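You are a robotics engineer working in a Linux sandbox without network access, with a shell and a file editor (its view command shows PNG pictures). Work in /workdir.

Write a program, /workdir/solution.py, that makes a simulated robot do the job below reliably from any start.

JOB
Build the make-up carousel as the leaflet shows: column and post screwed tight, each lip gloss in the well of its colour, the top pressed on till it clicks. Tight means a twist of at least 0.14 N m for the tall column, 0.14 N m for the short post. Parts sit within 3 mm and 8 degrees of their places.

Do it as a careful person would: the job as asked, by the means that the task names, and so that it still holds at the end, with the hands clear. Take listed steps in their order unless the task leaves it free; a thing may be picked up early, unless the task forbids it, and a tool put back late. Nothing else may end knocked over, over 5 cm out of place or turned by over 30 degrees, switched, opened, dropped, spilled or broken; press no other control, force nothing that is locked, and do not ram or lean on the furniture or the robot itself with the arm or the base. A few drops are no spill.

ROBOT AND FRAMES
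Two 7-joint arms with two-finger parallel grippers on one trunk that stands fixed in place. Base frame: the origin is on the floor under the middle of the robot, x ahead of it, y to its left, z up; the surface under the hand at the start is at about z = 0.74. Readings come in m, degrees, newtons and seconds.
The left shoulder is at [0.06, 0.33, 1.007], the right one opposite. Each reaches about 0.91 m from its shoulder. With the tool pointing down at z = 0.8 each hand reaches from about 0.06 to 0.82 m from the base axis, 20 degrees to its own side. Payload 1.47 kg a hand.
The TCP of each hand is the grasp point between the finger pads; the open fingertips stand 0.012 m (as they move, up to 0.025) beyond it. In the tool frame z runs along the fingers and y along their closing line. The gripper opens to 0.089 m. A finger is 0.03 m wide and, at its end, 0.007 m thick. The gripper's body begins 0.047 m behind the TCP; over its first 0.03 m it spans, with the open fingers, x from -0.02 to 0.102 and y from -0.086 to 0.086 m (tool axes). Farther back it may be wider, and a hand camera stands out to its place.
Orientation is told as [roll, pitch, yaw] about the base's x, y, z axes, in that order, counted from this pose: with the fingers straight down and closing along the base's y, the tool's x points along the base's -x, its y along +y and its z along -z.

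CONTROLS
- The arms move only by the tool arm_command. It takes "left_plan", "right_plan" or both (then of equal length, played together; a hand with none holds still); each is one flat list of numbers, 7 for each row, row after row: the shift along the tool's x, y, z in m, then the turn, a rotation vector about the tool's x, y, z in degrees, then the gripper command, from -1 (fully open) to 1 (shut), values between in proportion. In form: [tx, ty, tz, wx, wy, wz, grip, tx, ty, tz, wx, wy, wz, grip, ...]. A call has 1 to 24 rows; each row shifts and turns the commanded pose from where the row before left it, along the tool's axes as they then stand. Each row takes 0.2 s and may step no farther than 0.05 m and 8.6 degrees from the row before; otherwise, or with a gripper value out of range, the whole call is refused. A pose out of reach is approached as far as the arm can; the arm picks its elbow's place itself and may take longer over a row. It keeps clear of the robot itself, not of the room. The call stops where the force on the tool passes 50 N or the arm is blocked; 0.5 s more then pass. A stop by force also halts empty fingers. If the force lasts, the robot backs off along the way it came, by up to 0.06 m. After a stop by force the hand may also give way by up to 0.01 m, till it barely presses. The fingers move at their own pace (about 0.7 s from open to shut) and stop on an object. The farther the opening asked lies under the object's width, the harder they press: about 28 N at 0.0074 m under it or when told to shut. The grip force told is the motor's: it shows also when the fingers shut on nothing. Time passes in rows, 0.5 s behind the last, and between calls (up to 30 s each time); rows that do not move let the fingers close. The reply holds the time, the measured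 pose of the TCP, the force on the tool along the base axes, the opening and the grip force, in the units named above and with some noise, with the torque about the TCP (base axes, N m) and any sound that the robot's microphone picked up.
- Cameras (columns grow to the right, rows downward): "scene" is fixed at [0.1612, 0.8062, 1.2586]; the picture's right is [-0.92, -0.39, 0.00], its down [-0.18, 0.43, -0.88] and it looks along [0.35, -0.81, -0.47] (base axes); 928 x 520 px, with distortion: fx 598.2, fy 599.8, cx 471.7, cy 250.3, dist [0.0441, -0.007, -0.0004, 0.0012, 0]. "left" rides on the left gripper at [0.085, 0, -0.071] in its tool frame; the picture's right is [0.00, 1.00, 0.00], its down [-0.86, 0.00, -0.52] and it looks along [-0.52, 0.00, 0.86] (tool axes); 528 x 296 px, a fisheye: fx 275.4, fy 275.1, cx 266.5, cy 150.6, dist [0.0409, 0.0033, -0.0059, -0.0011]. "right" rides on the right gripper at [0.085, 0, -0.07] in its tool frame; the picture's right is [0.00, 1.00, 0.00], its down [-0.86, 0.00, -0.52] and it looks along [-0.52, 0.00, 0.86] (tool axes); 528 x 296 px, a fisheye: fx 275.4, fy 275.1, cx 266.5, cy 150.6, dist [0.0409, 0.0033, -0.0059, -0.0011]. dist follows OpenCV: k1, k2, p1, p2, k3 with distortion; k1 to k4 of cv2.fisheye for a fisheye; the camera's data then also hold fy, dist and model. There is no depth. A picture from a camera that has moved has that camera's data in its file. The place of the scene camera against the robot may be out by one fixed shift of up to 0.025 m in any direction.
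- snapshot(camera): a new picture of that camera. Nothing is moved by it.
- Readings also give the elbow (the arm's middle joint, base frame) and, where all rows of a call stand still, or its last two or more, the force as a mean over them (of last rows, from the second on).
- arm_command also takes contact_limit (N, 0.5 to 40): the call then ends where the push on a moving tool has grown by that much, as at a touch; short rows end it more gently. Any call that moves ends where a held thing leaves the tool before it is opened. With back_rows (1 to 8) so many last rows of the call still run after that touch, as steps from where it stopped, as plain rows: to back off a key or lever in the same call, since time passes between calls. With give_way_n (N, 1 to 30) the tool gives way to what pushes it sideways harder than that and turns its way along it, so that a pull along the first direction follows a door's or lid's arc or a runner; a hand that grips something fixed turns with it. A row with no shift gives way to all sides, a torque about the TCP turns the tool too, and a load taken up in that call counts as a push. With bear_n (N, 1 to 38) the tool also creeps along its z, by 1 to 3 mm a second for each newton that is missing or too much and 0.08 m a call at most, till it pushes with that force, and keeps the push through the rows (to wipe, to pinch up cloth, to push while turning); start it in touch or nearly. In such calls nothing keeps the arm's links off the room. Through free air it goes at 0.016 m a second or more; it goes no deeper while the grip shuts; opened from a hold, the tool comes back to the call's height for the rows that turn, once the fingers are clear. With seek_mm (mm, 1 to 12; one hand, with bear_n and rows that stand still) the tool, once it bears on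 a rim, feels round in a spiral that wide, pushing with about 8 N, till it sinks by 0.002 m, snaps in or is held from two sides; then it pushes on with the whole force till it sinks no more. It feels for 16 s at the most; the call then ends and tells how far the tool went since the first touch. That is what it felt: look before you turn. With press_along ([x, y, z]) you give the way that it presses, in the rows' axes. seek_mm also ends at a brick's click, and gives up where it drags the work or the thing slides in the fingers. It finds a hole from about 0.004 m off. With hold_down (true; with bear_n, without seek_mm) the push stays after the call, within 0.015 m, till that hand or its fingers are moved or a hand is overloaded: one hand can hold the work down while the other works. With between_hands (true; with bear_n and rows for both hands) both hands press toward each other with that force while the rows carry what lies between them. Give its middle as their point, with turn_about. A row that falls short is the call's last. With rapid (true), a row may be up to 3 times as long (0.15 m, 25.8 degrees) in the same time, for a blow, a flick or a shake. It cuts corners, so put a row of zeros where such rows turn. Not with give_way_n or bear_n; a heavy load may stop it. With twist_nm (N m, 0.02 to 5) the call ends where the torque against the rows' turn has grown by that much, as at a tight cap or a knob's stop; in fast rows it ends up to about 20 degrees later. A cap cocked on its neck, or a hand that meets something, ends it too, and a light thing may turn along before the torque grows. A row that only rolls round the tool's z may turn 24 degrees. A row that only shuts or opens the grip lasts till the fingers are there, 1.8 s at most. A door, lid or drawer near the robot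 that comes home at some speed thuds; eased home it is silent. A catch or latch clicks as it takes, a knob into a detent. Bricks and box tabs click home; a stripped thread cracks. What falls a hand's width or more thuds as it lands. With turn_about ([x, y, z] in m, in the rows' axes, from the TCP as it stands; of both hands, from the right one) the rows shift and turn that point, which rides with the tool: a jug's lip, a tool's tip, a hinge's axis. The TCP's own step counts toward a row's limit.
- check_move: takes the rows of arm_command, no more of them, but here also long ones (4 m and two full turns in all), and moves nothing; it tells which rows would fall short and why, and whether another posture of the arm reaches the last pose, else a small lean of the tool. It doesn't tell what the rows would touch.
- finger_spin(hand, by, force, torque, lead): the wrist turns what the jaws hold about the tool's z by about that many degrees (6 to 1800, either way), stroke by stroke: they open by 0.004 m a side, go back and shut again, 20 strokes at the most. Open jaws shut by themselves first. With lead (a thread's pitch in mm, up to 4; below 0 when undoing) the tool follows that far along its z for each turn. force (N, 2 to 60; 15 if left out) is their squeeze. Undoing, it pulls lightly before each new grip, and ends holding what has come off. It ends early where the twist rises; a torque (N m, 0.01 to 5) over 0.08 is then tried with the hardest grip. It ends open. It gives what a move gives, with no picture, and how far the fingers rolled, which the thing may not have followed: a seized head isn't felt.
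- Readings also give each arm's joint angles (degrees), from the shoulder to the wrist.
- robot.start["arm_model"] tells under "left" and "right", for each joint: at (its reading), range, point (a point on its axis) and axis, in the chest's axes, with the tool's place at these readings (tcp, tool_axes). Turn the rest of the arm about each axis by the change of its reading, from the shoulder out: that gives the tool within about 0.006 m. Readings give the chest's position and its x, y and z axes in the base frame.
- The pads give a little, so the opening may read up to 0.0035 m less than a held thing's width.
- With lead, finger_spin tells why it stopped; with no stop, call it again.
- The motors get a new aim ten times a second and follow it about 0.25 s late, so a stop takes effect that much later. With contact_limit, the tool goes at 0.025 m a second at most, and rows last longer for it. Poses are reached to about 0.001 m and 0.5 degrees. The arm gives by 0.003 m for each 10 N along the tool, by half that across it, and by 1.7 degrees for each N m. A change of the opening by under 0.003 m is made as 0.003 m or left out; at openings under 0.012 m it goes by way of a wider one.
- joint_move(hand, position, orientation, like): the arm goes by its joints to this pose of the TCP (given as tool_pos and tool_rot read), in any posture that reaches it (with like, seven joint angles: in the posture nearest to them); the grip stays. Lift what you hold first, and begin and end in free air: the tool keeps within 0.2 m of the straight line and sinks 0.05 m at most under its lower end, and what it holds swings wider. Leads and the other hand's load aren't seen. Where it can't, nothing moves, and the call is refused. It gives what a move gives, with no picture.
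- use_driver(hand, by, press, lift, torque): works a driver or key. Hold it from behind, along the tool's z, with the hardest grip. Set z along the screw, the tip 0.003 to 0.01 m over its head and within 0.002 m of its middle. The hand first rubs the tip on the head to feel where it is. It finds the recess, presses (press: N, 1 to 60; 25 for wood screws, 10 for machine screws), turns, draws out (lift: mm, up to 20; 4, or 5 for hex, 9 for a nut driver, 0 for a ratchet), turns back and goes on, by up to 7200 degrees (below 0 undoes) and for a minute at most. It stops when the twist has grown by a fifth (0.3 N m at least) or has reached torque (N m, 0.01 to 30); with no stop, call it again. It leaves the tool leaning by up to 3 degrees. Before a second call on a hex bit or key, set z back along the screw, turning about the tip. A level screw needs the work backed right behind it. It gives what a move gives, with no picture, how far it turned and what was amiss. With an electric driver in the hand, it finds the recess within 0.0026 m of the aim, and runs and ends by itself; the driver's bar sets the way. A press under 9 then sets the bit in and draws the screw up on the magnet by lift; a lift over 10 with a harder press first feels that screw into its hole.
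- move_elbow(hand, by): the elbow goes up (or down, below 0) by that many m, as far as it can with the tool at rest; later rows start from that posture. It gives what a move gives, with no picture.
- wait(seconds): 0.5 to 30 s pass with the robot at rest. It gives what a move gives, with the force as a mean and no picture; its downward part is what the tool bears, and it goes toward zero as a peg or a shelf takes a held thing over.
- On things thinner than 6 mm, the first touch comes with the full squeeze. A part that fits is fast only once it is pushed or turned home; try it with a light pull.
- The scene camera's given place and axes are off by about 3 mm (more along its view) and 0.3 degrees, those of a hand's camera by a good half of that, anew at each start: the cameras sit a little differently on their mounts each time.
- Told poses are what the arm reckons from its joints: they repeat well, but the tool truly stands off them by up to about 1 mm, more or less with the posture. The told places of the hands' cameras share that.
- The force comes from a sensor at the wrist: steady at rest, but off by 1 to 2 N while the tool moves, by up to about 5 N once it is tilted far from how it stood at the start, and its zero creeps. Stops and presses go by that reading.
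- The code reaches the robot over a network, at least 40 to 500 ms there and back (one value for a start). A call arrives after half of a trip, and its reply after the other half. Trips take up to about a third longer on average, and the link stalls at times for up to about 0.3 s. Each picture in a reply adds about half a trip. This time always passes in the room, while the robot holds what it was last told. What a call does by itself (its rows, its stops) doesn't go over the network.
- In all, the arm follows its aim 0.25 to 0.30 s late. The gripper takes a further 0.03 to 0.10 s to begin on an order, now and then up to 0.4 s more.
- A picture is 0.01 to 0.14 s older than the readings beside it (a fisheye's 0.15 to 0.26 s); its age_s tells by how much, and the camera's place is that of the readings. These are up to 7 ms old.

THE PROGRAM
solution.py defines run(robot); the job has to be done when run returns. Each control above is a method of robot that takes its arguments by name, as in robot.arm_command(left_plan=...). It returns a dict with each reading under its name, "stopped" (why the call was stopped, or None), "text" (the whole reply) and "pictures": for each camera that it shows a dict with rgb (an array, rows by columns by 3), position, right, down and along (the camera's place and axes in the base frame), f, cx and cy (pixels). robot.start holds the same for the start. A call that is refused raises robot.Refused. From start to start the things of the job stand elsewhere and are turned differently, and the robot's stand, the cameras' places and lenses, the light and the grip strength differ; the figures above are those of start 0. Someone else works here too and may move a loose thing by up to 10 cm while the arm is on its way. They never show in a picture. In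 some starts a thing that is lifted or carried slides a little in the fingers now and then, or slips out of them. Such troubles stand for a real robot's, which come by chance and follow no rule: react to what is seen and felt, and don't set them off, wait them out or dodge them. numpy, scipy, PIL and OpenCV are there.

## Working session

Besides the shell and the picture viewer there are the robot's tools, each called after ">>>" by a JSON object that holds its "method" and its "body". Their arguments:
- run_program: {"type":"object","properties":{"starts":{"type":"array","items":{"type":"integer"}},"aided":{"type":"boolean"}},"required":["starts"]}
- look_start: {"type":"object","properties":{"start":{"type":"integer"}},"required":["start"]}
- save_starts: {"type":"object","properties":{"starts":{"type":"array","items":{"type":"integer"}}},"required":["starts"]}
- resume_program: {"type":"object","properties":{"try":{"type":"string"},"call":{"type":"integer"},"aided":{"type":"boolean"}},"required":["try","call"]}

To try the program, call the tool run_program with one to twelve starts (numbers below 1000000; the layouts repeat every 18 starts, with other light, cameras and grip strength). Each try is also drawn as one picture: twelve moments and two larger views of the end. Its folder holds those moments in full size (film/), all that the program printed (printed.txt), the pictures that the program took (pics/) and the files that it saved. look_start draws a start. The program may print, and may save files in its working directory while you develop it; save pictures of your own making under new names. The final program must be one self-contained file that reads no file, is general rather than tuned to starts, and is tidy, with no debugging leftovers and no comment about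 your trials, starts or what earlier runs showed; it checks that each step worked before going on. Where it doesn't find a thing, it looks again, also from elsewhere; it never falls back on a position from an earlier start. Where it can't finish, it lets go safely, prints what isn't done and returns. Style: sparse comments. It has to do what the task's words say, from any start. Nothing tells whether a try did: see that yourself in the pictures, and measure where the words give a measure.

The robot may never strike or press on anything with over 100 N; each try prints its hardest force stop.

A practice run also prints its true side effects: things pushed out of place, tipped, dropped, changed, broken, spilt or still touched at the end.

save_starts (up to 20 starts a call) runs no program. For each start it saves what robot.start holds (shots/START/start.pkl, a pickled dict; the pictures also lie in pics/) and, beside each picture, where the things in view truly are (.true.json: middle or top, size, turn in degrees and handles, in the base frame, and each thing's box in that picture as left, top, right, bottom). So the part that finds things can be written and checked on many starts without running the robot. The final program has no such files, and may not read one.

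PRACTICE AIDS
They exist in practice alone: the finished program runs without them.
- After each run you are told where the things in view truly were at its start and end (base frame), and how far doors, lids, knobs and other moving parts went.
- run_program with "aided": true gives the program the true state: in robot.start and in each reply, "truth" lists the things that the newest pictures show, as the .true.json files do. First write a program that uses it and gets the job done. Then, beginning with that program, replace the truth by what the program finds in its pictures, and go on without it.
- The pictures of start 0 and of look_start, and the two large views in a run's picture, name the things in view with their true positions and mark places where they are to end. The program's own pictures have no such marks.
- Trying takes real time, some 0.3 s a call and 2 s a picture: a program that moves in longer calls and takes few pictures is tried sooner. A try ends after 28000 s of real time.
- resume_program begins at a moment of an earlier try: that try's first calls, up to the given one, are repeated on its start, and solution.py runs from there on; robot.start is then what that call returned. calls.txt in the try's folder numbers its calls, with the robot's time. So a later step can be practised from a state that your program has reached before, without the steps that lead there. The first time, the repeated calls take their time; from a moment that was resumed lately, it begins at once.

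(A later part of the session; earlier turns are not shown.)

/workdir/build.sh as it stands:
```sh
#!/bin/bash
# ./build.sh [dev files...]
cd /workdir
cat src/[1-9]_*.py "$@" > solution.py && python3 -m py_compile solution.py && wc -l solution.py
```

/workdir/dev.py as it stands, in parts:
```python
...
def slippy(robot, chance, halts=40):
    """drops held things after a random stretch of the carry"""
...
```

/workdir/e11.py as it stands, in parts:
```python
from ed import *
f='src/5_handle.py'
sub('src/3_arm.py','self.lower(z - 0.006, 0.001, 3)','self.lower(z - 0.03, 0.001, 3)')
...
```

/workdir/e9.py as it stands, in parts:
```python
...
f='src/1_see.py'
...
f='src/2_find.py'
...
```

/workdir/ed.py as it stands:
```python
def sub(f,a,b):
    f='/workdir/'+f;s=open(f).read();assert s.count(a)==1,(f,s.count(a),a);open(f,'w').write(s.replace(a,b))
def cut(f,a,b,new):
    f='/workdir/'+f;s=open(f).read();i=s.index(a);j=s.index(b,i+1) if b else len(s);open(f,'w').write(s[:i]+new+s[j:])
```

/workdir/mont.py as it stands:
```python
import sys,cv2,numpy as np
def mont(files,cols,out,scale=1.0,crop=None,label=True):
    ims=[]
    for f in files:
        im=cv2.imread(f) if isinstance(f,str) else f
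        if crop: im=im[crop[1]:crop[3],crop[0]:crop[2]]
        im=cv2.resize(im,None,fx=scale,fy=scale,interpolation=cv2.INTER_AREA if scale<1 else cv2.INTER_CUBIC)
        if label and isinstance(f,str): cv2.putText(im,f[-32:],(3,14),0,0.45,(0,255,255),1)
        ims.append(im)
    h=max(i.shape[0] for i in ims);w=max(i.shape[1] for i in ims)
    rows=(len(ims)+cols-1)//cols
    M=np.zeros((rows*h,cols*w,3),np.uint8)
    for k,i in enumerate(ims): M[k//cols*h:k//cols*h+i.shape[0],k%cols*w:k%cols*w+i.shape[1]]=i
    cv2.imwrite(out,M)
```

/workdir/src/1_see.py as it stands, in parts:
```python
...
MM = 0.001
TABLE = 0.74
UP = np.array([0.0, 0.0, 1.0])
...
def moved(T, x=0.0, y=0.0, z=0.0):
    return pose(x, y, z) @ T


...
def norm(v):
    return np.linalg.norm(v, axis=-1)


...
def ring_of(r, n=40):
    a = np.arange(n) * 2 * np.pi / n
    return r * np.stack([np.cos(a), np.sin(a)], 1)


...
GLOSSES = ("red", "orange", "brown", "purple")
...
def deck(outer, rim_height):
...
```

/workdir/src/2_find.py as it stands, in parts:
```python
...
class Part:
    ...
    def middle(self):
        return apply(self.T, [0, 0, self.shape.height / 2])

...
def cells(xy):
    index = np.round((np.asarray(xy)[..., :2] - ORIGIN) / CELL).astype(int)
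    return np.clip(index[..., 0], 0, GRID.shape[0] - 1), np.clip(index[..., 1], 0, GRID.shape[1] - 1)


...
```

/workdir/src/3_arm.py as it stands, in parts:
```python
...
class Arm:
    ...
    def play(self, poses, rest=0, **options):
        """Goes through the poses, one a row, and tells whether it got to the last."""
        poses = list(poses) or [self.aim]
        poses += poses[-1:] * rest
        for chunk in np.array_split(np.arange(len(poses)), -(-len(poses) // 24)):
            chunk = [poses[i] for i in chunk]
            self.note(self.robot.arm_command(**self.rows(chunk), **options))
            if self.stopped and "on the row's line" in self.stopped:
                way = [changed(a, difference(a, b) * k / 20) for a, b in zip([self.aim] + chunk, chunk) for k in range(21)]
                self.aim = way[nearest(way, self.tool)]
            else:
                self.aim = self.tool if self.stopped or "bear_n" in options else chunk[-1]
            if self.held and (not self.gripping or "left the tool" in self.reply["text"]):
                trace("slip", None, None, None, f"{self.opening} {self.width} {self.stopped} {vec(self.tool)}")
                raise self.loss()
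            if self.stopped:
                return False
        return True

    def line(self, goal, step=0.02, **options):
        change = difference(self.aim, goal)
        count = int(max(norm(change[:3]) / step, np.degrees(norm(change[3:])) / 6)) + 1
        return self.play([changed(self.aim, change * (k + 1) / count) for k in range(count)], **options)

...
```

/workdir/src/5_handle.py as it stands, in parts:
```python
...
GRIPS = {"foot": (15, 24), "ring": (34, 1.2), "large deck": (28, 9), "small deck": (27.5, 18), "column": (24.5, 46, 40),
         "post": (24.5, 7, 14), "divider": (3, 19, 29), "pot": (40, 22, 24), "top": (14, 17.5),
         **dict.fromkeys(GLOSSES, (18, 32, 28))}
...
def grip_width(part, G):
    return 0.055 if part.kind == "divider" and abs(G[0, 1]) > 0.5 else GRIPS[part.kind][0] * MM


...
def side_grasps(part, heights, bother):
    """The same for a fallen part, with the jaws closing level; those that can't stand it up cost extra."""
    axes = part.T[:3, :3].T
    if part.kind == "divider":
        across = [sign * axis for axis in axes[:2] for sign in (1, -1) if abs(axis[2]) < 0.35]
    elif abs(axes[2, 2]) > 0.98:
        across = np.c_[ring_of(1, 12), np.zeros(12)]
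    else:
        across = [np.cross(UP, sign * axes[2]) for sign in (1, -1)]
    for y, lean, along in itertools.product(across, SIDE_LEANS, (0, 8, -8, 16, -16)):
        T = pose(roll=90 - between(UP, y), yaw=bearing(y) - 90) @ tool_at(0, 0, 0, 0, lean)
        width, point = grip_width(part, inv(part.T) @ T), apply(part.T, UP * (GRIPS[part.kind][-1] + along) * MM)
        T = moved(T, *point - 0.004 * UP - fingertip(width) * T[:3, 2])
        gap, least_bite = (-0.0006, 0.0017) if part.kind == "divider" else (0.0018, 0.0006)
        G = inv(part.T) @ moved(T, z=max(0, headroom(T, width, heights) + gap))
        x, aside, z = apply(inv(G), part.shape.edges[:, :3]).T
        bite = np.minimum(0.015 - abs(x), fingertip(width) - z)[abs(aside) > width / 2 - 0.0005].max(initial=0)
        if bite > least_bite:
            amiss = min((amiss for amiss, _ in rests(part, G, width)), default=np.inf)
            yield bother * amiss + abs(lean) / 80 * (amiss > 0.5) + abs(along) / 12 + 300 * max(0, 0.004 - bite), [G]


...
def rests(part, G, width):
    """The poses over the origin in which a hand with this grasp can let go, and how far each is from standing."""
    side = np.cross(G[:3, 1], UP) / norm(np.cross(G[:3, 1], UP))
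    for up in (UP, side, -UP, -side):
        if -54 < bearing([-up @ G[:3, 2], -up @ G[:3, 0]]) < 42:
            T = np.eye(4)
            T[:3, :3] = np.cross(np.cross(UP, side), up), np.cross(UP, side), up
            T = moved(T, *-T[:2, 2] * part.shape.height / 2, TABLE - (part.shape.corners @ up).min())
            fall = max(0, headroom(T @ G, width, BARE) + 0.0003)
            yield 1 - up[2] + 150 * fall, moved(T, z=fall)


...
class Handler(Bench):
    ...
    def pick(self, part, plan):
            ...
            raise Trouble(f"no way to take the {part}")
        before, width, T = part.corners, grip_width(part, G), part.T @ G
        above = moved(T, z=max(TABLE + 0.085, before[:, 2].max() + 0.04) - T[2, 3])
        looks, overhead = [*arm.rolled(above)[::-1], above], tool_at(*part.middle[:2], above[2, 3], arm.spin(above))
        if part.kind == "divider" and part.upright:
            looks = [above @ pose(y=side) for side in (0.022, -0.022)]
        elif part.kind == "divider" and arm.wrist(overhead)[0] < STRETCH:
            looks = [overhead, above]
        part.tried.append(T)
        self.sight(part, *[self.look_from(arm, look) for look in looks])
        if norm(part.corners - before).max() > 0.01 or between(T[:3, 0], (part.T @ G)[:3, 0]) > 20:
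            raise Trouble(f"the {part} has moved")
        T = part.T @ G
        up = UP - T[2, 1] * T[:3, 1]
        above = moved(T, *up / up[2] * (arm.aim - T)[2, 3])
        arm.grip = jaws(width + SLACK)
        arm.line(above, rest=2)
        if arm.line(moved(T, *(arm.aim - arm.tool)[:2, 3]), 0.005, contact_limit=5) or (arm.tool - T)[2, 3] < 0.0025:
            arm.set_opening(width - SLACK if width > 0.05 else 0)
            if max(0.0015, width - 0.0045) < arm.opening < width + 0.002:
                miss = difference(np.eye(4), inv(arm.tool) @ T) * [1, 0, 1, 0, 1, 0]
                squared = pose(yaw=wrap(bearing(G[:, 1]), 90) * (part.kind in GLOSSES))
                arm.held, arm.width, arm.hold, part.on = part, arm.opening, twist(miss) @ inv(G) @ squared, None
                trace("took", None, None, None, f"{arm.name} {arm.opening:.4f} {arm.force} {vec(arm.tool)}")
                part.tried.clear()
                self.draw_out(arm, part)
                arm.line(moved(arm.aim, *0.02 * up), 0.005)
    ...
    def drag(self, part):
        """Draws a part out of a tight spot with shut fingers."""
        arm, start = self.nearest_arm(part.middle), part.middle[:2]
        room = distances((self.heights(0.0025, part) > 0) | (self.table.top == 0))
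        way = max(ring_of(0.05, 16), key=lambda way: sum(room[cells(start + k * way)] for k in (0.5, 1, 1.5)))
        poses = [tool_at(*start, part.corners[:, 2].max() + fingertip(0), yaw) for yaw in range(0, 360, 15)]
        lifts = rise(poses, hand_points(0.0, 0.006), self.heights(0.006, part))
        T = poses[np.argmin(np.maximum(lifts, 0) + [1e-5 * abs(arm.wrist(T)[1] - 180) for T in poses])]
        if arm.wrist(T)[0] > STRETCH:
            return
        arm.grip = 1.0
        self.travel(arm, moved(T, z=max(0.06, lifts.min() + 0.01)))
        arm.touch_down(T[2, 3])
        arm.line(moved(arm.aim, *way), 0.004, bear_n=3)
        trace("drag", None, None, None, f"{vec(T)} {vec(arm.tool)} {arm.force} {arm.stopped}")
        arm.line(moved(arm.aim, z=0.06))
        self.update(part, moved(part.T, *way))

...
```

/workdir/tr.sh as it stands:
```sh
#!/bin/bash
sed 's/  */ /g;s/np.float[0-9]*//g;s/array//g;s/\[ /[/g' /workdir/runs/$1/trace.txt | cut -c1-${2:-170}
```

>>> {"method": "resume_program", "body": {"try": "049_start114", "call": 318, "aided": true}}

```text
start 114: the program ran to its end; ended at 857 s after 63 calls; force stops 0; side effects: none; picture: runs/050_start114/film.png
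truly, at the start (base frame, m): carousel foot middle [0.552, -0.011, 0.773], turned -90.0 degrees; bearing ring middle [0.651, -0.154, 0.744], turned -24.0 degrees; bearing ring middle [0.387, 0.031, 0.744], turned 54.0 degrees; divider middle [0.428, 0.38, 0.768], turned -90.0 degrees; brush pot middle [0.653, 0.484, 0.763], turned -12.0 degrees; divider middle [0.461, 0.38, 0.768], turned -90.0 degrees; brush pot middle [0.741, 0.371, 0.763], turned -126.0 degrees; divider middle [0.5, 0.38, 0.768], turned -90.0 degrees; brush pot middle [0.733, 0.006, 0.763], turned 162.0 degrees; divider middle [0.536, 0.38, 0.768], turned -90.0 degrees; brush pot middle [0.69, 0.184, 0.763], turned -42.0 degrees; lip gloss middle [0.555, -0.389, 0.771], turned 20.0 degrees; lip gloss middle [0.444, -0.021, 0.771], turned 97.0 degrees; lip gloss middle [0.441, -0.384, 0.771], turned -107.0 degrees; lip gloss middle [0.419, -0.066, 0.771], turned 93.0 degrees; large deck middle [0.49, 0.222, 0.754], turned 93.0 degrees
truly, at the end (base frame, m): carousel foot middle [0.575, 0.0, 0.773], turned -128.0 degrees; bearing ring middle [0.387, 0.031, 0.744], turned 54.0 degrees; divider middle [0.534, -0.049, 0.791], turned -132.0 degrees; brush pot middle [0.653, 0.484, 0.763], turned -12.0 degrees; divider middle [0.529, 0.044, 0.791], turned -42.0 degrees; brush pot middle [0.741, 0.371, 0.763], turned -126.0 degrees; divider middle [0.624, -0.041, 0.791], turned -42.0 degrees; brush pot middle [0.733, 0.006, 0.763], turned 162.0 degrees; divider middle [0.616, 0.05, 0.791], turned -132.0 degrees; brush pot middle [0.69, 0.184, 0.763], turned -42.0 degrees; lip gloss middle [0.555, -0.389, 0.771], turned 20.0 degrees; lip gloss middle [0.444, -0.021, 0.771], turned 97.0 degrees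; lip gloss middle [0.441, -0.384, 0.771], turned -107.0 degrees; lip gloss middle [0.419, -0.066, 0.771], turned 93.0 degrees; large deck middle [0.575, 0.001, 0.779], turned 48.0 degrees; small deck middle [0.515, -0.211, 0.754], turned 86.0 degrees
OK 7
```

>>> {"method": "resume_program", "body": {"try": "049_start116", "call": 337, "aided": true}}

```text
start 116: the program ran to its end; ended at 1152 s after 117 calls; force stops 0; side effects: none; picture: runs/051_start116/film.png
truly, at the start (base frame, m): carousel foot middle [0.546, -0.105, 0.773], turned -77.0 degrees; bearing ring middle [0.405, -0.081, 0.744], turned 84.0 degrees; bearing ring middle [0.704, -0.138, 0.744], turned -86.0 degrees; divider middle [0.428, 0.28, 0.768], turned -90.0 degrees; brush pot middle [0.701, -0.022, 0.763], turned -126.0 degrees; divider middle [0.461, 0.28, 0.768], turned -90.0 degrees; brush pot middle [0.701, -0.203, 0.763], turned -124.0 degrees; divider middle [0.5, 0.28, 0.768], turned -90.0 degrees; brush pot middle [0.433, 0.403, 0.763], turned 105.0 degrees; divider middle [0.536, 0.28, 0.768], turned -90.0 degrees; brush pot middle [0.374, 0.333, 0.763], turned 24.0 degrees; lip gloss middle [0.573, -0.468, 0.771], turned 111.0 degrees; lip gloss middle [0.719, -0.273, 0.771], turned 164.0 degrees; lip gloss middle [0.559, -0.541, 0.771], turned 160.0 degrees; lip gloss middle [0.393, -0.45, 0.771], turned -65.0 degrees; large deck middle [0.484, 0.11, 0.754], turned -83.0 degrees
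truly, at the end (base frame, m): carousel foot middle [0.488, -0.092, 0.773], turned -71.0 degrees; bearing ring middle [0.704, -0.138, 0.744], turned -86.0 degrees; divider middle [0.425, -0.104, 0.791], turned -172.0 degrees; brush pot middle [0.701, -0.022, 0.763], turned -126.0 degrees; divider middle [0.48, -0.03, 0.791], turned 98.0 degrees; brush pot middle [0.701, -0.203, 0.763], turned -124.0 degrees; divider middle [0.501, 0.241, 0.752], turned -90.0 degrees; brush pot middle [0.433, 0.403, 0.763], turned 105.0 degrees; divider middle [0.499, -0.156, 0.791], turned -82.0 degrees; brush pot middle [0.374, 0.333, 0.763], turned 24.0 degrees; lip gloss middle [0.573, -0.468, 0.771], turned 111.0 degrees; lip gloss middle [0.719, -0.273, 0.771], turned 164.0 degrees; lip gloss middle [0.559, -0.541, 0.771], turned 160.0 degrees; lip gloss middle [0.393, -0.45, 0.771], turned -65.0 degrees; large deck middle [0.487, -0.093, 0.779], turned -82.0 degrees; small deck middle [0.568, -0.306, 0.754], turned 20.0 degrees
Trying again: the divider isn't where it should be.
Trying again: the divider isn't where it should be.
Trying again: the divider isn't where it should be.
Trying again: the divider isn't where it should be.
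Trying again: the divider isn't where it should be.
Trying again: the divider isn't where it should be.
Trying again: the divider isn't where it should be.
Trying again: the divider isn't where it should be.
Trying again: the divider isn't where it should be.
Trying again: the divider isn't where it should be.
```

>>> {"method": "resume_program", "body": {"try": "049_start113", "call": 213, "aided": true}}

```text
start 113: the program ran to its end; ended at 715 s after 58 calls; force stops 0; side effects: none; picture: runs/052_start113/film.png
truly, at the start (base frame, m): carousel foot middle [0.561, -0.16, 0.773], turned -93.0 degrees; bearing ring middle [0.661, -0.347, 0.744], turned 131.0 degrees; bearing ring middle [0.753, -0.319, 0.744], turned 146.0 degrees; divider middle [0.478, 0.23, 0.768], turned -90.0 degrees; brush pot middle [0.676, 0.031, 0.763], turned 42.0 degrees; divider middle [0.511, 0.23, 0.768], turned -90.0 degrees; brush pot middle [0.584, 0.367, 0.763], turned -1.0 degrees; divider middle [0.55, 0.23, 0.768], turned -90.0 degrees; brush pot middle [0.691, -0.071, 0.763], turned 156.0 degrees; divider middle [0.586, 0.23, 0.768], turned -90.0 degrees; brush pot middle [0.697, 0.201, 0.763], turned 66.0 degrees; lip gloss middle [0.767, -0.186, 0.771], turned 76.0 degrees; lip gloss middle [0.702, -0.516, 0.771], turned -104.0 degrees; lip gloss middle [0.71, -0.232, 0.771], turned 42.0 degrees; lip gloss middle [0.68, -0.407, 0.771], turned 100.0 degrees; large deck middle [0.535, 0.058, 0.754], turned -89.0 degrees
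truly, at the end (base frame, m): carousel foot middle [0.472, -0.107, 0.773], turned -73.0 degrees; bearing ring middle [0.753, -0.319, 0.744], turned 146.0 degrees; divider middle [0.478, 0.23, 0.768], turned -90.0 degrees; brush pot middle [0.676, 0.031, 0.763], turned 42.0 degrees; divider middle [0.511, 0.23, 0.768], turned -90.0 degrees; brush pot middle [0.584, 0.367, 0.763], turned -1.0 degrees; divider middle [0.531, -0.08, 0.791], turned -157.0 degrees; brush pot middle [0.691, -0.071, 0.763], turned 156.0 degrees; divider middle [0.413, -0.131, 0.791], turned -157.0 degrees; brush pot middle [0.697, 0.201, 0.763], turned 66.0 degrees; lip gloss middle [0.767, -0.186, 0.771], turned 76.0 degrees; lip gloss middle [0.702, -0.516, 0.771], turned -104.0 degrees; lip gloss middle [0.71, -0.232, 0.771], turned 42.0 degrees; lip gloss middle [0.68, -0.407, 0.771], turned 100.0 degrees; large deck middle [0.472, -0.107, 0.779], turned -67.0 degrees; small deck middle [0.506, -0.353, 0.754], turned 17.0 degrees
OK 5
```

```bash
cd /workdir; ./tr.sh 051_start116 130 | grep "drag\|nopick" | head -5; grep -B2 -m2 bear_n runs/051_start116/log.txt | sed 's/arm_command //' | cut -c1-125 | tail -3; python3 - <<'E'
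from mont import *
import glob
F=sorted(glob.glob('runs/051_start116/pics/*.png'),key=lambda f:int(f.split('/')[-1].split('_')[0]))[-3:]
mont(F[:2],2,'v/a.png',1,None)
E
```

```text
4 nopick False [0. 0.2 0.6 0. -0.1 -0.2]
6 drag [500.4 277. 785.7 180. 0. -0. ] [501. 227.4 777.4 180. -0.1 0. ] [-0.3 0.1 -0.2] None
8 drag [500.8 241.9 789.9 180. 0. -15. ] [501.5 192.6 765.6 -179.7 0.2 -14.9] [-0.4 0.5 0.1] None
10 drag [501. 241.4 790. 180. 0. -15. ] [500.6 191.3 766.4 179.5 0. -14.9] [-0.6 0.3 -0.1] None
12 drag [500.9 241. 789.4 180. 0. -15. ] [501.1 192.3 764.4 -179.9 -0.1 -15. ] [-0.3 0.6 0.3] None
373 {'left_plan': 18, 'contact_limit': 6} 870.9 [0.501, 0.2421, 0.7968] [-0.2, -0.3, 165.1] [-0.5, 0.0, -0.2] [0.01, -0.07, 0
374 {'left_plan': 19, 'contact_limit': 3} 875.3 [0.5011, 0.2427, 0.7815] [-0.2, -0.3, 165.1] [-0.8, 0.1, 0.9] [-0.03, -0.06, 
375 {'left_plan': 13, 'bear_n': 3} 878.8 [0.5015, 0.1926, 0.7656] [-0.3, -0.2, 165.1] [-0.4, 0.5, 0.1] [-0.06, -0.06, 0.01] 0
```

View /workdir/v/a.png

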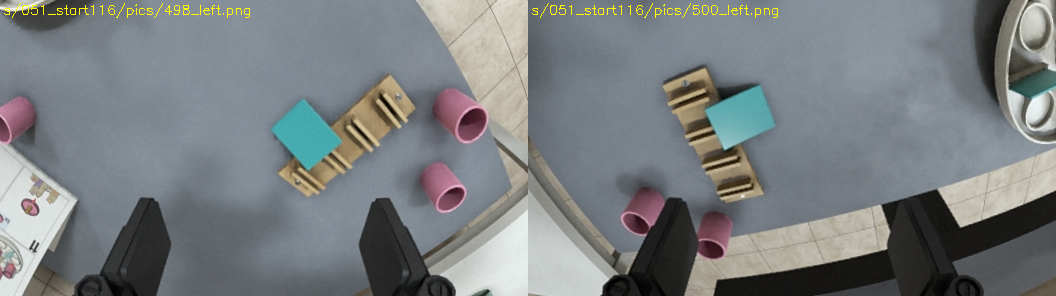

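```bash
cd /workdir && cat > e12.py <<'E'
from ed import *
f='src/5_handle.py'
sub(f,'''    return 0.055 if part.kind == "divider" and abs(G[0, 1]) > 0.5 else GRIPS[part.kind][0] * MM''',
'''    return ((55, 3, 44)[abs(G[:3, 1]).argmax()] if part.kind == "divider" else GRIPS[part.kind][0]) * MM''')
sub(f,'''    if part.kind == "divider":
        across = [sign * axis for axis in axes[:2] for''','''    if part.kind == "divider":
        raised = part.middle[2] > TABLE + 0.005
        across = [sign * axis for axis in axes[:2 + raised] for''')
sub(f,'''    side = np.cross(G[:3, 1], UP) / norm(np.cross(G[:3, 1], UP))
    for up in (UP, side, -UP, -side):''','''    axis = UP if abs(G[2, 1]) < 0.9 else np.eye(3)[1]
    side = np.cross(G[:3, 1], axis) / norm(np.cross(G[:3, 1], axis))
    for up in (axis, side, -axis, -side):''')
sub(f,'np.cross(np.cross(UP, side), up), np.cross(UP, side), up','np.cross(np.cross(axis, side), up), np.cross(axis, side), up')
sub(f,'if width > 0.05 else 0','if width > 0.042 else 0')
sub(f,'''        way = max(ring_of(0.05, 16), key=lambda way: sum(room[cells(start + k * way)] for k in (0.5, 1, 1.5)))
''','''        ways = sorted(ring_of(0.05, 16), key=lambda way: -sum(room[cells(start + k * way)] for k in (0.5, 1, 1.5)))
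        way = ways[len(part.tried) % 7]
''')
sub(f,'''        arm.grip = 1.0
''','''        part.tried.append(T)
        arm.grip = 1.0
''')
sub(f,'''        arm.line(moved(arm.aim, *way), 0.004, bear_n=3)''','''        arm.play([moved(arm.aim, *way * max(0, k) / 16) for k in range(-5, 17)], bear_n=3.5)''')
E
python3 e12.py; C="b.persist(b.advance); print('OK', b.done)"; python3 multi.py "049_start116:trouble92:$C"
```

```text
1900 solution.py
049_start116 trouble92 call 337
```

>>> {"method": "resume_program", "body": {"try": "049_start116", "call": 337, "aided": true}}

```text
start 116: the program ran to its end; ended at 958 s after 80 calls; force stops 0; side effects: none; picture: runs/053_start116/film.png
truly, at the start (base frame, m): carousel foot middle [0.546, -0.105, 0.773], turned -77.0 degrees; bearing ring middle [0.405, -0.081, 0.744], turned 84.0 degrees; bearing ring middle [0.704, -0.138, 0.744], turned -86.0 degrees; divider middle [0.428, 0.28, 0.768], turned -90.0 degrees; brush pot middle [0.701, -0.022, 0.763], turned -126.0 degrees; divider middle [0.461, 0.28, 0.768], turned -90.0 degrees; brush pot middle [0.701, -0.203, 0.763], turned -124.0 degrees; divider middle [0.5, 0.28, 0.768], turned -90.0 degrees; brush pot middle [0.433, 0.403, 0.763], turned 105.0 degrees; divider middle [0.536, 0.28, 0.768], turned -90.0 degrees; brush pot middle [0.374, 0.333, 0.763], turned 24.0 degrees; lip gloss middle [0.573, -0.468, 0.771], turned 111.0 degrees; lip gloss middle [0.719, -0.273, 0.771], turned 164.0 degrees; lip gloss middle [0.559, -0.541, 0.771], turned 160.0 degrees; lip gloss middle [0.393, -0.45, 0.771], turned -65.0 degrees; large deck middle [0.484, 0.11, 0.754], turned -83.0 degrees
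truly, at the end (base frame, m): carousel foot middle [0.488, -0.092, 0.773], turned -71.0 degrees; bearing ring middle [0.704, -0.138, 0.744], turned -86.0 degrees; divider middle [0.425, -0.104, 0.791], turned -171.0 degrees; brush pot middle [0.701, -0.022, 0.763], turned -126.0 degrees; divider middle [0.48, -0.03, 0.791], turned 99.0 degrees; brush pot middle [0.701, -0.203, 0.763], turned -124.0 degrees; divider middle [0.551, -0.084, 0.791], turned -171.0 degrees; brush pot middle [0.433, 0.403, 0.763], turned 105.0 degrees; divider middle [0.499, -0.156, 0.791], turned -81.0 degrees; brush pot middle [0.374, 0.333, 0.763], turned 24.0 degrees; lip gloss middle [0.573, -0.468, 0.771], turned 111.0 degrees; lip gloss middle [0.719, -0.273, 0.771], turned 164.0 degrees; lip gloss middle [0.559, -0.541, 0.771], turned 160.0 degrees; lip gloss middle [0.393, -0.45, 0.771], turned -65.0 degrees; large deck middle [0.487, -0.093, 0.779], turned -81.0 degrees; small deck middle [0.568, -0.306, 0.754], turned 20.0 degrees
Trying again: the divider isn't where it should be.
Trying again: the divider isn't where it should be.
OK 7
```

```bash
cd /workdir; ./tr.sh 053_start116 110 | grep "drag\|took\|down"; cat > x.py <<'E'
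def run(robot): slippy(robot, lambda kind: .3 if kind in GLOSSES + ('ring', 'top') else .14)
E
./build.sh dev.py x.py; rm -rf src_054; cp -r src src_054
```

```text
6 drag [500.3 277. 786. 180. 0. -0. ] [500.2 326.7 776.5 180. 0.1 0.3] [-0.4 0. -0.3] None
11 took left 0.0440 [0.2 0. -0.9] [502.1 333. 768. -179.5 -45. -90.5]
12 down True [-0.3 -0.4 0.3 -0. -0.1 0. ] [-0.3 0.1 -0.2] [519.1 171.5 746. 90. 0. -120. ]
15 took right 0.0544 [-1. -0.9 2.2] [478.8 195.2 765.2 -179.9 -51.8 -30.1]
1891 solution.py
```

>>> {"method": "run_program", "body": {"starts": [120,121,122,123,124,125,126,127], "aided": true}}

```text
start 120: the program ran to its end; ended at 2152 s after 835 calls; force stops 1, the hardest at 50 N; side effects: ut carousel leaflet is still touched; picture: runs/054_start120/film.png
truly, at the start (base frame, m): carousel foot middle [0.595, -0.048, 0.773], turned 90.0 degrees; bearing ring middle [0.461, -0.091, 0.744], turned -134.0 degrees; bearing ring middle [0.433, -0.187, 0.744], turned -116.0 degrees; divider middle [0.478, 0.38, 0.768], turned -90.0 degrees; brush pot middle [0.728, 0.145, 0.763], turned -5.0 degrees; divider middle [0.511, 0.38, 0.768], turned -90.0 degrees; brush pot middle [0.691, 0.357, 0.763], turned -7.0 degrees; divider middle [0.55, 0.38, 0.768], turned -90.0 degrees; brush pot middle [0.605, 0.076, 0.763], turned -174.0 degrees; divider middle [0.586, 0.38, 0.768], turned -90.0 degrees; brush pot middle [0.651, 0.436, 0.763], turned 173.0 degrees; lip gloss middle [0.442, -0.321, 0.771], turned 88.0 degrees; lip gloss middle [0.72, -0.024, 0.771], turned 127.0 degrees; lip gloss middle [0.724, 0.019, 0.771], turned -25.0 degrees; lip gloss middle [0.75, -0.138, 0.771], turned 176.0 degrees; large deck middle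 [0.538, 0.224, 0.754], turned -82.0 degrees
truly, at the end (base frame, m): carousel foot middle [0.469, 0.05, 0.773], turned 53.0 degrees; bearing ring middle [0.424, -0.016, 0.781], turned -17.0 degrees; divider middle [0.426, 0.098, 0.791], turned -50.0 degrees; brush pot middle [0.529, 0.045, 0.792], turned 127.0 degrees; divider middle [0.518, 0.089, 0.796], turned 41.0 degrees; brush pot middle [0.463, -0.011, 0.792], turned -15.0 degrees; divider middle [0.421, 0.008, 0.791], turned -140.0 degrees; brush pot middle [0.473, 0.112, 0.792], turned -116.0 degrees; divider middle [0.508, 0.0, 0.791], turned 130.0 degrees; brush pot middle [0.407, 0.056, 0.792], turned 122.0 degrees; lip gloss middle [0.442, -0.321, 0.771], turned 88.0 degrees; lip gloss middle [0.72, -0.024, 0.771], turned 127.0 degrees; lip gloss middle [0.724, 0.019, 0.771], turned -25.0 degrees; lip gloss middle [0.75, -0.138, 0.771], turned 176.0 degrees; large deck middle [0.468, 0.05, 0.779], turned -140.0 degrees; small deck middle [0.575, -0.222, 0.754], turned -99.0 degrees
GAVE UP the ring isn't where it should be
drops 2 retries 14

start 121: the program ran to its end; ended at 1435 s after 602 calls; force stops 0; side effects: none; picture: runs/054_start121/film.png
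truly, at the start (base frame, m): carousel foot middle [0.51, -0.1, 0.773], turned -90.0 degrees; bearing ring middle [0.343, -0.09, 0.744], turned -53.0 degrees; bearing ring middle [0.401, -0.077, 0.744], turned 176.0 degrees; divider middle [0.378, 0.28, 0.768], turned -90.0 degrees; brush pot middle [0.637, -0.251, 0.763], turned -117.0 degrees; divider middle [0.411, 0.28, 0.768], turned -90.0 degrees; brush pot middle [0.789, 0.088, 0.763], turned 86.0 degrees; divider middle [0.45, 0.28, 0.768], turned -90.0 degrees; brush pot middle [0.699, 0.102, 0.763], turned -43.0 degrees; divider middle [0.486, 0.28, 0.768], turned -90.0 degrees; brush pot middle [0.638, 0.218, 0.763], turned 104.0 degrees; lip gloss middle [0.415, -0.497, 0.771], turned 164.0 degrees; lip gloss middle [0.407, -0.132, 0.771], turned -75.0 degrees; lip gloss middle [0.666, -0.405, 0.771], turned -84.0 degrees; lip gloss middle [0.607, 0.057, 0.771], turned -51.0 degrees; large deck middle [0.46, 0.112, 0.754], turned -89.0 degrees
truly, at the end (base frame, m): carousel foot middle [0.533, -0.028, 0.773], turned -84.0 degrees; bearing ring middle [0.343, -0.09, 0.744], turned -53.0 degrees; divider middle [0.546, -0.091, 0.791], turned -80.0 degrees; brush pot middle [0.637, -0.251, 0.763], turned -117.0 degrees; divider middle [0.47, -0.038, 0.791], turned -170.0 degrees; brush pot middle [0.789, 0.088, 0.763], turned 86.0 degrees; divider middle [0.524, 0.034, 0.791], turned -80.0 degrees; brush pot middle [0.699, 0.102, 0.763], turned -43.0 degrees; divider middle [0.567, 0.014, 0.778], turned 111.0 degrees; brush pot middle [0.638, 0.218, 0.763], turned 104.0 degrees; lip gloss middle [0.415, -0.497, 0.771], turned 164.0 degrees; lip gloss middle [0.407, -0.132, 0.771], turned -75.0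 degrees; lip gloss middle [0.666, -0.405, 0.771], turned -84.0 degrees; lip gloss middle [0.553, 0.133, 0.771], turned -59.0 degrees; large deck middle [0.533, -0.029, 0.779], turned 10.0 degrees; small deck middle [0.465, -0.282, 0.754], turned -42.0 degrees
GAVE UP the divider isn't where it should be
drops 3 retries 17

start 122: the program ran to its end; ended at 2039 s after 908 calls; force stops 0; side effects: none; picture: runs/054_start122/film.png
truly, at the start (base frame, m): carousel foot middle [0.538, -0.136, 0.773], turned -87.0 degrees; bearing ring middle [0.634, 0.083, 0.744], turned -81.0 degrees; bearing ring middle [0.399, -0.225, 0.744], turned 107.0 degrees; divider middle [0.428, 0.23, 0.768], turned -90.0 degrees; brush pot middle [0.637, 0.181, 0.763], turned -102.0 degrees; divider middle [0.461, 0.23, 0.768], turned -90.0 degrees; brush pot middle [0.689, -0.097, 0.763], turned 77.0 degrees; divider middle [0.5, 0.23, 0.768], turned -90.0 degrees; brush pot middle [0.642, 0.302, 0.763], turned 55.0 degrees; divider middle [0.536, 0.23, 0.768], turned -90.0 degrees; brush pot middle [0.782, 0.096, 0.763], turned -52.0 degrees; lip gloss middle [0.4, -0.436, 0.771], turned 52.0 degrees; lip gloss middle [0.66, -0.032, 0.771], turned 141.0 degrees; lip gloss middle [0.416, -0.498, 0.771], turned -90.0 degrees; lip gloss middle [0.655, -0.556, 0.771], turned 164.0 degrees; large deck middle [0.478, 0.076, 0.754], turned -84.0 degrees
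truly, at the end (base frame, m): carousel foot middle [0.482, -0.11, 0.773], turned -134.0 degrees; bearing ring middle [0.483, -0.111, 0.865], turned -128.0 degrees; divider middle [0.428, -0.077, 0.791], turned -30.0 degrees; brush pot middle [0.423, -0.126, 0.792], turned 107.0 degrees; divider middle [0.516, -0.055, 0.791], turned 60.0 degrees; brush pot middle [0.498, -0.17, 0.792], turned 89.0 degrees; divider middle [0.539, -0.141, 0.791], turned -30.0 degrees; brush pot middle [0.543, -0.093, 0.792], turned 145.0 degrees; divider middle [0.452, -0.167, 0.791], turned -120.0 degrees; brush pot middle [0.466, -0.05, 0.792], turned -80.0 degrees; lip gloss middle [0.45, -0.14, 0.904], turned 133.0 degrees; lip gloss middle [0.512, -0.142, 0.904], turned -47.0 degrees; lip gloss middle [0.515, -0.08, 0.904], turned -47.0 degrees; large deck middle [0.482, -0.11, 0.779], turned -120.0 degrees; small deck middle [0.482, -0.11, 0.883], turned -137.0 degrees; tall column middle [0.482, -0.11, 0.852], turned -57.0 degrees
BUILT
drops 6 retries 8

start 123: the program ran to its end; ended at 1791 s after 770 calls; force stops 0; side effects: none; picture: runs/054_start123/film.png
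truly, at the start (base frame, m): carousel foot middle [0.693, -0.166, 0.773], turned 175.0 degrees; bearing ring middle [0.556, -0.12, 0.744], turned -136.0 degrees; bearing ring middle [0.631, -0.332, 0.744], turned -43.0 degrees; divider middle [0.478, 0.28, 0.768], turned -90.0 degrees; brush pot middle [0.751, -0.011, 0.763], turned -117.0 degrees; divider middle [0.511, 0.28, 0.768], turned -90.0 degrees; brush pot middle [0.73, 0.309, 0.763], turned 159.0 degrees; divider middle [0.55, 0.28, 0.768], turned -90.0 degrees; brush pot middle [0.705, 0.155, 0.763], turned 40.0 degrees; divider middle [0.586, 0.28, 0.768], turned -90.0 degrees; brush pot middle [0.456, 0.195, 0.763], turned 48.0 degrees; lip gloss middle [0.492, -0.195, 0.771], turned 176.0 degrees; lip gloss middle [0.449, -0.286, 0.771], turned 51.0 degrees; lip gloss middle [0.565, -0.32, 0.771], turned -114.0 degrees; lip gloss middle [0.774, -0.344, 0.771], turned 179.0 degrees; large deck middle [0.54, 0.047, 0.754], turned -96.0 degrees
truly, at the end (base frame, m): carousel foot middle [0.465, -0.125, 0.773], turned -175.0 degrees; bearing ring middle [0.465, -0.125, 0.865], turned -18.0 degrees; divider middle [0.434, -0.068, 0.791], turned -63.0 degrees; brush pot middle [0.525, -0.144, 0.792], turned -15.0 degrees; divider middle [0.496, -0.18, 0.791], turned 117.0 degrees; brush pot middle [0.406, -0.105, 0.792], turned 63.0 degrees; divider middle [0.524, -0.097, 0.791], turned 27.0 degrees; brush pot middle [0.446, -0.184, 0.792], turned 65.0 degrees; divider middle [0.407, -0.152, 0.791], turned -153.0 degrees; brush pot middle [0.484, -0.065, 0.792], turned 166.0 degrees; lip gloss middle [0.426, -0.143, 0.904], turned -155.0 degrees; lip gloss middle [0.484, -0.165, 0.904], turned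 24.0 degrees; lip gloss middle [0.506, -0.106, 0.904], turned 25.0 degrees; lip gloss middle [0.447, -0.085, 0.904], turned -65.0 degrees; large deck middle [0.465, -0.124, 0.779], turned -63.0 degrees; small deck middle [0.466, -0.125, 0.883], turned -155.0 degrees
BUILT
drops 1 retries 2

start 124: the program ran to its end; ended at 2350 s after 954 calls; force stops 0; side effects: none; picture: runs/054_start124/film.png
truly, at the start (base frame, m): carousel foot middle [0.578, -0.13, 0.773], turned 0.0 degrees; bearing ring middle [0.708, -0.164, 0.744], turned 145.0 degrees; bearing ring middle [0.449, -0.151, 0.744], turned 118.0 degrees; divider middle [0.478, 0.28, 0.768], turned -90.0 degrees; brush pot middle [0.726, -0.234, 0.763], turned -138.0 degrees; divider middle [0.511, 0.28, 0.768], turned -90.0 degrees; brush pot middle [0.712, 0.176, 0.763], turned 128.0 degrees; divider middle [0.55, 0.28, 0.768], turned -90.0 degrees; brush pot middle [0.687, 0.264, 0.763], turned -64.0 degrees; divider middle [0.586, 0.28, 0.768], turned -90.0 degrees; brush pot middle [0.788, 0.297, 0.763], turned 61.0 degrees; lip gloss middle [0.703, -0.348, 0.771], turned -13.0 degrees; lip gloss middle [0.424, -0.369, 0.771], turned -57.0 degrees; lip gloss middle [0.502, -0.536, 0.771], turned -54.0 degrees; lip gloss middle [0.561, -0.014, 0.771], turned -62.0 degrees; large deck middle [0.536, 0.119, 0.754], turned -84.0 degrees
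truly, at the end (base frame, m): bearing ring middle [0.499, -0.079, 0.865], turned 178.0 degrees; divider middle [0.547, -0.123, 0.791], turned -40.0 degrees; brush pot middle [0.503, -0.14, 0.792], turned 121.0 degrees; divider middle [0.449, -0.04, 0.791], turned -40.0 degrees; brush pot middle [0.56, -0.074, 0.792], turned 59.0 degrees; brush pot middle [0.493, -0.017, 0.792], turned 153.0 degrees; divider middle [0.541, -0.032, 0.791], turned 50.0 degrees; brush pot middle [0.437, -0.085, 0.792], turned 22.0 degrees; lip gloss middle [0.49, -0.123, 0.904], turned -102.0 degrees; lip gloss middle [0.542, -0.088, 0.904], turned 168.0 degrees; lip gloss middle [0.508, -0.036, 0.904], turned 168.0 degrees; large deck middle [0.498, -0.079, 0.779], turned -40.0 degrees; small deck middle [0.499, -0.079, 0.883], turned 168.0 degrees; tall column middle [0.498, -0.08, 0.852], turned -63.0 degrees; short post middle [0.498, -0.08, 0.931], turned -81.0 degrees
BUILT
drops 6 retries 7

start 125: the program ran to its end; ended at 2503 s after 1125 calls; force stops 0; side effects: none; picture: runs/054_start125/film.png
truly, at the start (base frame, m): carousel foot middle [0.51, -0.1, 0.773], turned -90.0 degrees; bearing ring middle [0.662, -0.054, 0.744], turned -10.0 degrees; bearing ring middle [0.37, -0.057, 0.744], turned 0.0 degrees; divider middle [0.378, 0.28, 0.768], turned -90.0 degrees; brush pot middle [0.685, 0.119, 0.763], turned 93.0 degrees; divider middle [0.411, 0.28, 0.768], turned -90.0 degrees; brush pot middle [0.664, 0.033, 0.763], turned 58.0 degrees; divider middle [0.45, 0.28, 0.768], turned -90.0 degrees; brush pot middle [0.433, 0.368, 0.763], turned -129.0 degrees; divider middle [0.486, 0.28, 0.768], turned -90.0 degrees; brush pot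 middle [0.556, 0.269, 0.763], turned 170.0 degrees; lip gloss middle [0.361, -0.428, 0.771], turned 19.0 degrees; lip gloss middle [0.635, -0.238, 0.771], turned 112.0 degrees; lip gloss middle [0.65, -0.426, 0.771], turned -3.0 degrees; lip gloss middle [0.698, -0.141, 0.771], turned 107.0 degrees; large deck middle [0.481, 0.086, 0.754], turned -92.0 degrees
truly, at the end (base frame, m): carousel foot middle [0.437, -0.098, 0.773], turned -149.0 degrees; bearing ring middle [0.437, -0.099, 0.865], turned 18.0 degrees; divider middle [0.404, -0.043, 0.791], turned -58.0 degrees; brush pot middle [0.45, -0.038, 0.792], turned 111.0 degrees; divider middle [0.491, -0.066, 0.791], turned 32.0 degrees; brush pot middle [0.376, -0.085, 0.792], turned 148.0 degrees; divider middle [0.472, -0.152, 0.791], turned -58.0 degrees; brush pot middle [0.423, -0.159, 0.792], turned -158.0 degrees; divider middle [0.383, -0.134, 0.791], turned -148.0 degrees; brush pot middle [0.497, -0.112, 0.792], turned -173.0 degrees; lip gloss middle [0.437, -0.142, 0.904], turned 1.0 degrees; lip gloss middle [0.48, -0.097, 0.904], turned 91.0 degrees; lip gloss middle [0.436, -0.054, 0.904], turned -179.0 degrees; lip gloss middle [0.393, -0.099, 0.904], turned 1.0 degrees; large deck middle [0.436, -0.098, 0.779], turned -148.0 degrees; small deck middle [0.437, -0.098, 0.883], turned -89.0 degrees
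BUILT
drops 8 retries 13

start 126: the program ran to its end; ended at 2180 s after 918 calls; force stops 0; side effects: none; picture: runs/054_start126/film.png
truly, at the start (base frame, m): carousel foot middle [0.654, -0.098, 0.773], turned 70.0 degrees; bearing ring middle [0.729, 0.044, 0.744], turned 96.0 degrees; bearing ring middle [0.515, -0.083, 0.744], turned 84.0 degrees; divider middle [0.428, 0.28, 0.768], turned -90.0 degrees; brush pot middle [0.696, 0.21, 0.763], turned 48.0 degrees; divider middle [0.461, 0.28, 0.768], turned -90.0 degrees; brush pot middle [0.637, 0.05, 0.763], turned -124.0 degrees; divider middle [0.5, 0.28, 0.768], turned -90.0 degrees; brush pot middle [0.58, 0.331, 0.763], turned -92.0 degrees; divider middle [0.536, 0.28, 0.768], turned -90.0 degrees; brush pot middle [0.455, 0.426, 0.763], turned -126.0 degrees; lip gloss middle [0.574, -0.476, 0.771], turned -118.0 degrees; lip gloss middle [0.538, -0.555, 0.771], turned -88.0 degrees; lip gloss middle [0.827, -0.445, 0.771], turned 4.0 degrees; lip gloss middle [0.43, -0.131, 0.771], turned 28.0 degrees; large deck middle [0.48, 0.12, 0.754], turned -80.0 degrees
truly, at the end (base frame, m): carousel foot middle [0.488, -0.093, 0.773], turned 90.0 degrees; bearing ring middle [0.521, -0.021, 0.781], turned 152.0 degrees; divider middle [0.441, -0.05, 0.791], turned -40.0 degrees; brush pot middle [0.426, -0.097, 0.792], turned 146.0 degrees; divider middle [0.538, -0.133, 0.791], turned -40.0 degrees; brush pot middle [0.493, -0.154, 0.792], turned -88.0 degrees; divider middle [0.53, -0.044, 0.791], turned 50.0 degrees; brush pot middle [0.55, -0.088, 0.792], turned -76.0 degrees; divider middle [0.445, -0.14, 0.791], turned -130.0 degrees; brush pot middle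 [0.483, -0.031, 0.792], turned -70.0 degrees; lip gloss middle [0.574, -0.476, 0.771], turned -118.0 degrees; lip gloss middle [0.538, -0.555, 0.771], turned -88.0 degrees; lip gloss middle [0.827, -0.445, 0.771], turned 4.0 degrees; lip gloss middle [0.58, -0.243, 0.771], turned 30.0 degrees; large deck middle [0.488, -0.093, 0.779], turned -130.0 degrees; small deck middle [0.456, -0.275, 0.754], turned 33.0 degrees
GAVE UP the ring isn't where it should be
drops 4 retries 17

start 127: the program ran to its end; ended at 2396 s after 944 calls; force stops 0; side effects: none; picture: runs/054_start127/film.png
truly, at the start (base frame, m): carousel foot middle [0.672, 0.0, 0.773], turned -92.0 degrees; bearing ring middle [0.547, -0.054, 0.744], turned 147.0 degrees; bearing ring middle [0.499, -0.119, 0.744], turned 48.0 degrees; divider middle [0.528, 0.38, 0.768], turned -90.0 degrees; brush pot middle [0.732, 0.122, 0.763], turned -73.0 degrees; divider middle [0.561, 0.38, 0.768], turned -90.0 degrees; brush pot middle [0.811, 0.016, 0.763], turned -42.0 degrees; divider middle [0.6, 0.38, 0.768], turned -90.0 degrees; brush pot middle [0.724, 0.399, 0.763], turned 85.0 degrees; divider middle [0.636, 0.38, 0.768], turned -90.0 degrees; brush pot middle [0.833, 0.234, 0.763], turned -117.0 degrees; lip gloss middle [0.5, -0.362, 0.771], turned 67.0 degrees; lip gloss middle [0.698, 0.245, 0.771], turned -35.0 degrees; lip gloss middle [0.483, -0.216, 0.771], turned 44.0 degrees; lip gloss middle [0.816, -0.234, 0.771], turned 43.0 degrees; large deck middle [0.569, 0.187, 0.754], turned -1.0 degrees
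truly, at the end (base frame, m): carousel foot middle [0.572, -0.005, 0.773], turned -130.0 degrees; divider middle [0.522, 0.034, 0.791], turned 144.0 degrees; brush pot middle [0.634, 0.005, 0.792], turned 72.0 degrees; divider middle [0.624, -0.044, 0.791], turned 144.0 degrees; brush pot middle [0.582, -0.066, 0.792], turned -63.0 degrees; divider middle [0.609, 0.049, 0.791], turned 54.0 degrees; brush pot middle [0.562, 0.056, 0.792], turned 63.0 degrees; divider middle [0.537, -0.057, 0.791], turned -126.0 degrees; brush pot middle [0.511, -0.014, 0.792], turned -65.0 degrees; lip gloss middle [0.602, -0.037, 0.904], turned 43.0 degrees; lip gloss middle [0.604, 0.025, 0.904], turned -137.0 degrees; lip gloss middle [0.542, 0.027, 0.904], turned -137.0 degrees; lip gloss middle [0.541, -0.035, 0.904], turned 44.0 degrees; large deck middle [0.572, -0.005, 0.779], turned -36.0 degrees; small deck middle [0.572, -0.005, 0.883], turned -47.0 degrees; tall column middle [0.572, -0.005, 0.852], turned -64.0 degrees
solution.py:1381: UserWarning: Gimbal lock detected. Setting third angle to zero since it is not possible to uniquely determine all angles.
  self.set_down(arm, self.best_place(arm, poses, np.array(penalties)))
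BUILT
drops 4 retries 9
```

```bash
cd /workdir
./tr.sh 054_start120 200 | grep -v "^SAVED\|sight\|DROP found\|Trying\|spot" | tac | awk '{print} /^DROP/{exit}' | tac | cut -c1-200 | tail -22; grep -n "50 N\|passes\|overload\|blocked" runs/054_start120/log.txt | sed 's/arm_command //' | cut -c1-330 | head -5; tail -4 runs/054_start120/log.txt | sed 's/arm_command //' | cut -c1-220
```

```text
DROP ring [462.4 14.5 943.9 -0. 0.1 -29. ] r 37
164 unwind right [1.2 -6.2 -9.6 101.8 -0.8 84.2 -53.3]
178 drag [465. 361.3 773. 180. 0. -0. ] [447.4 315.3 764.1 180. -0.2 -0. ] [0.8 3.6 4.1] None
181 drag [471.2 71.4 831.3 180. 0. -30. ] [506.2 106.9 865.6 180. 0. -30. ] [0.1 0.7 -0.4] None
185 drag [594.6 390.5 773. 180. 0. -0. ] [597.1 392.2 782.1 179.9 0.2 0.2] [-1.2 0.7 3. ] stopped in row 9 (left hand): the force on the tool passed its limit at 50 N (the readings are from after the 
188 drag [519.4 115.1 789.1 180. 0. -30. ] [568.8 116.8 826.3 180. -0.2 -30.2] [0.3 1. -0.6] None
GAVE UP the ring isn't where it should be
drops 2 retries 14
627:627 {'left_plan': 22, 'bear_n': 3.5} 1584.9 [0.5971, 0.3922, 0.7821] [0.1, -0.2, -179.8] [-1.2, 0.7, 3.0] [-0.11, 0.12, 0.0] 0.0 [5.3, 29.0, -12.8, 111.3, 9.5, 40.9, -13.0] stops so far: 1, the hardest at 50 N stopped in row 9 (left hand): the force on the tool passed its limit at 50 N (the readings are from after the stop);
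628:628 {'left_plan': 4} 1586.6 [0.5969, 0.3928, 0.8418] [0.1, -0.1, -179.9] [0.5, 0.9, -0.6] [-0.15, 0.08, 0.01] 0.0 [6.0, 22.5, -13.9, 109.8, 7.2, 48.6, -11.5] stops so far: 1, the hardest at 50 N
629:629 {'left_plan': 18} 1591.2 [0.6304, 0.4263, 0.9094] [0.1, 0.0, 69.4] [0.3, 0.5, -0.5] [-0.09, 0.06, 0.01] 0.0888 [-11.9, 23.7, 2.9, 95.4, -1.4, 61.1, -119.2] stops so far: 1, the hardest at 50 N
631:631 {'left_plan': 20} 1596.6 [0.6296, 0.4265, 0.909] [0.3, 0.0, -170.7] [0.5, 0.8, -0.4] [-0.14, 0.08, 0.01] 0.0888 [2.0, 24.1, -13.9, 95.6, 6.7, 61.1, -4.7] stops so far: 1, the hardest at 50 N
633:633 {'left_plan': 20} 1601.9 [0.6301, 0.4265, 0.9095] [-0.1, -0.1, -50.6] [0.5, 0.8, -0.3] [-0.14, 0.08, 0.01] 0.0888 [18.5, 27.5, -34.2, 94.9, 17.1, 62.9, 108.8] stops so far: 1, the hardest at 50 N
832 {'left_plan': 23} 2147.3 [0.8057, 0.126, 0.8543] [30.0, 3.1, -118.0] [0.8, 0.7, -0.2] [-0.11, 0.09, -0.03] 0.0888 [36.9, 55.7, -34.4, 71.1, 51.1, 35.9, 48.0] stops so far: 1, the hardest at 50 N
833 snapshot {'camera': 'left'}
834 {'left_plan': 14} 2151.4 [0.8056, 0.1259, 0.8308] [5.1, 29.6, 167.8] [0.6, 0.1, 0.5] [-0.06, 0.12, -0.01] 0.0888 [31.1, 55.1, -23.8, 71.9, 41.4, 30.3, -23.2] stops so far: 1, the hardest at 50 N
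835 snapshot {'camera': 'left'}
```

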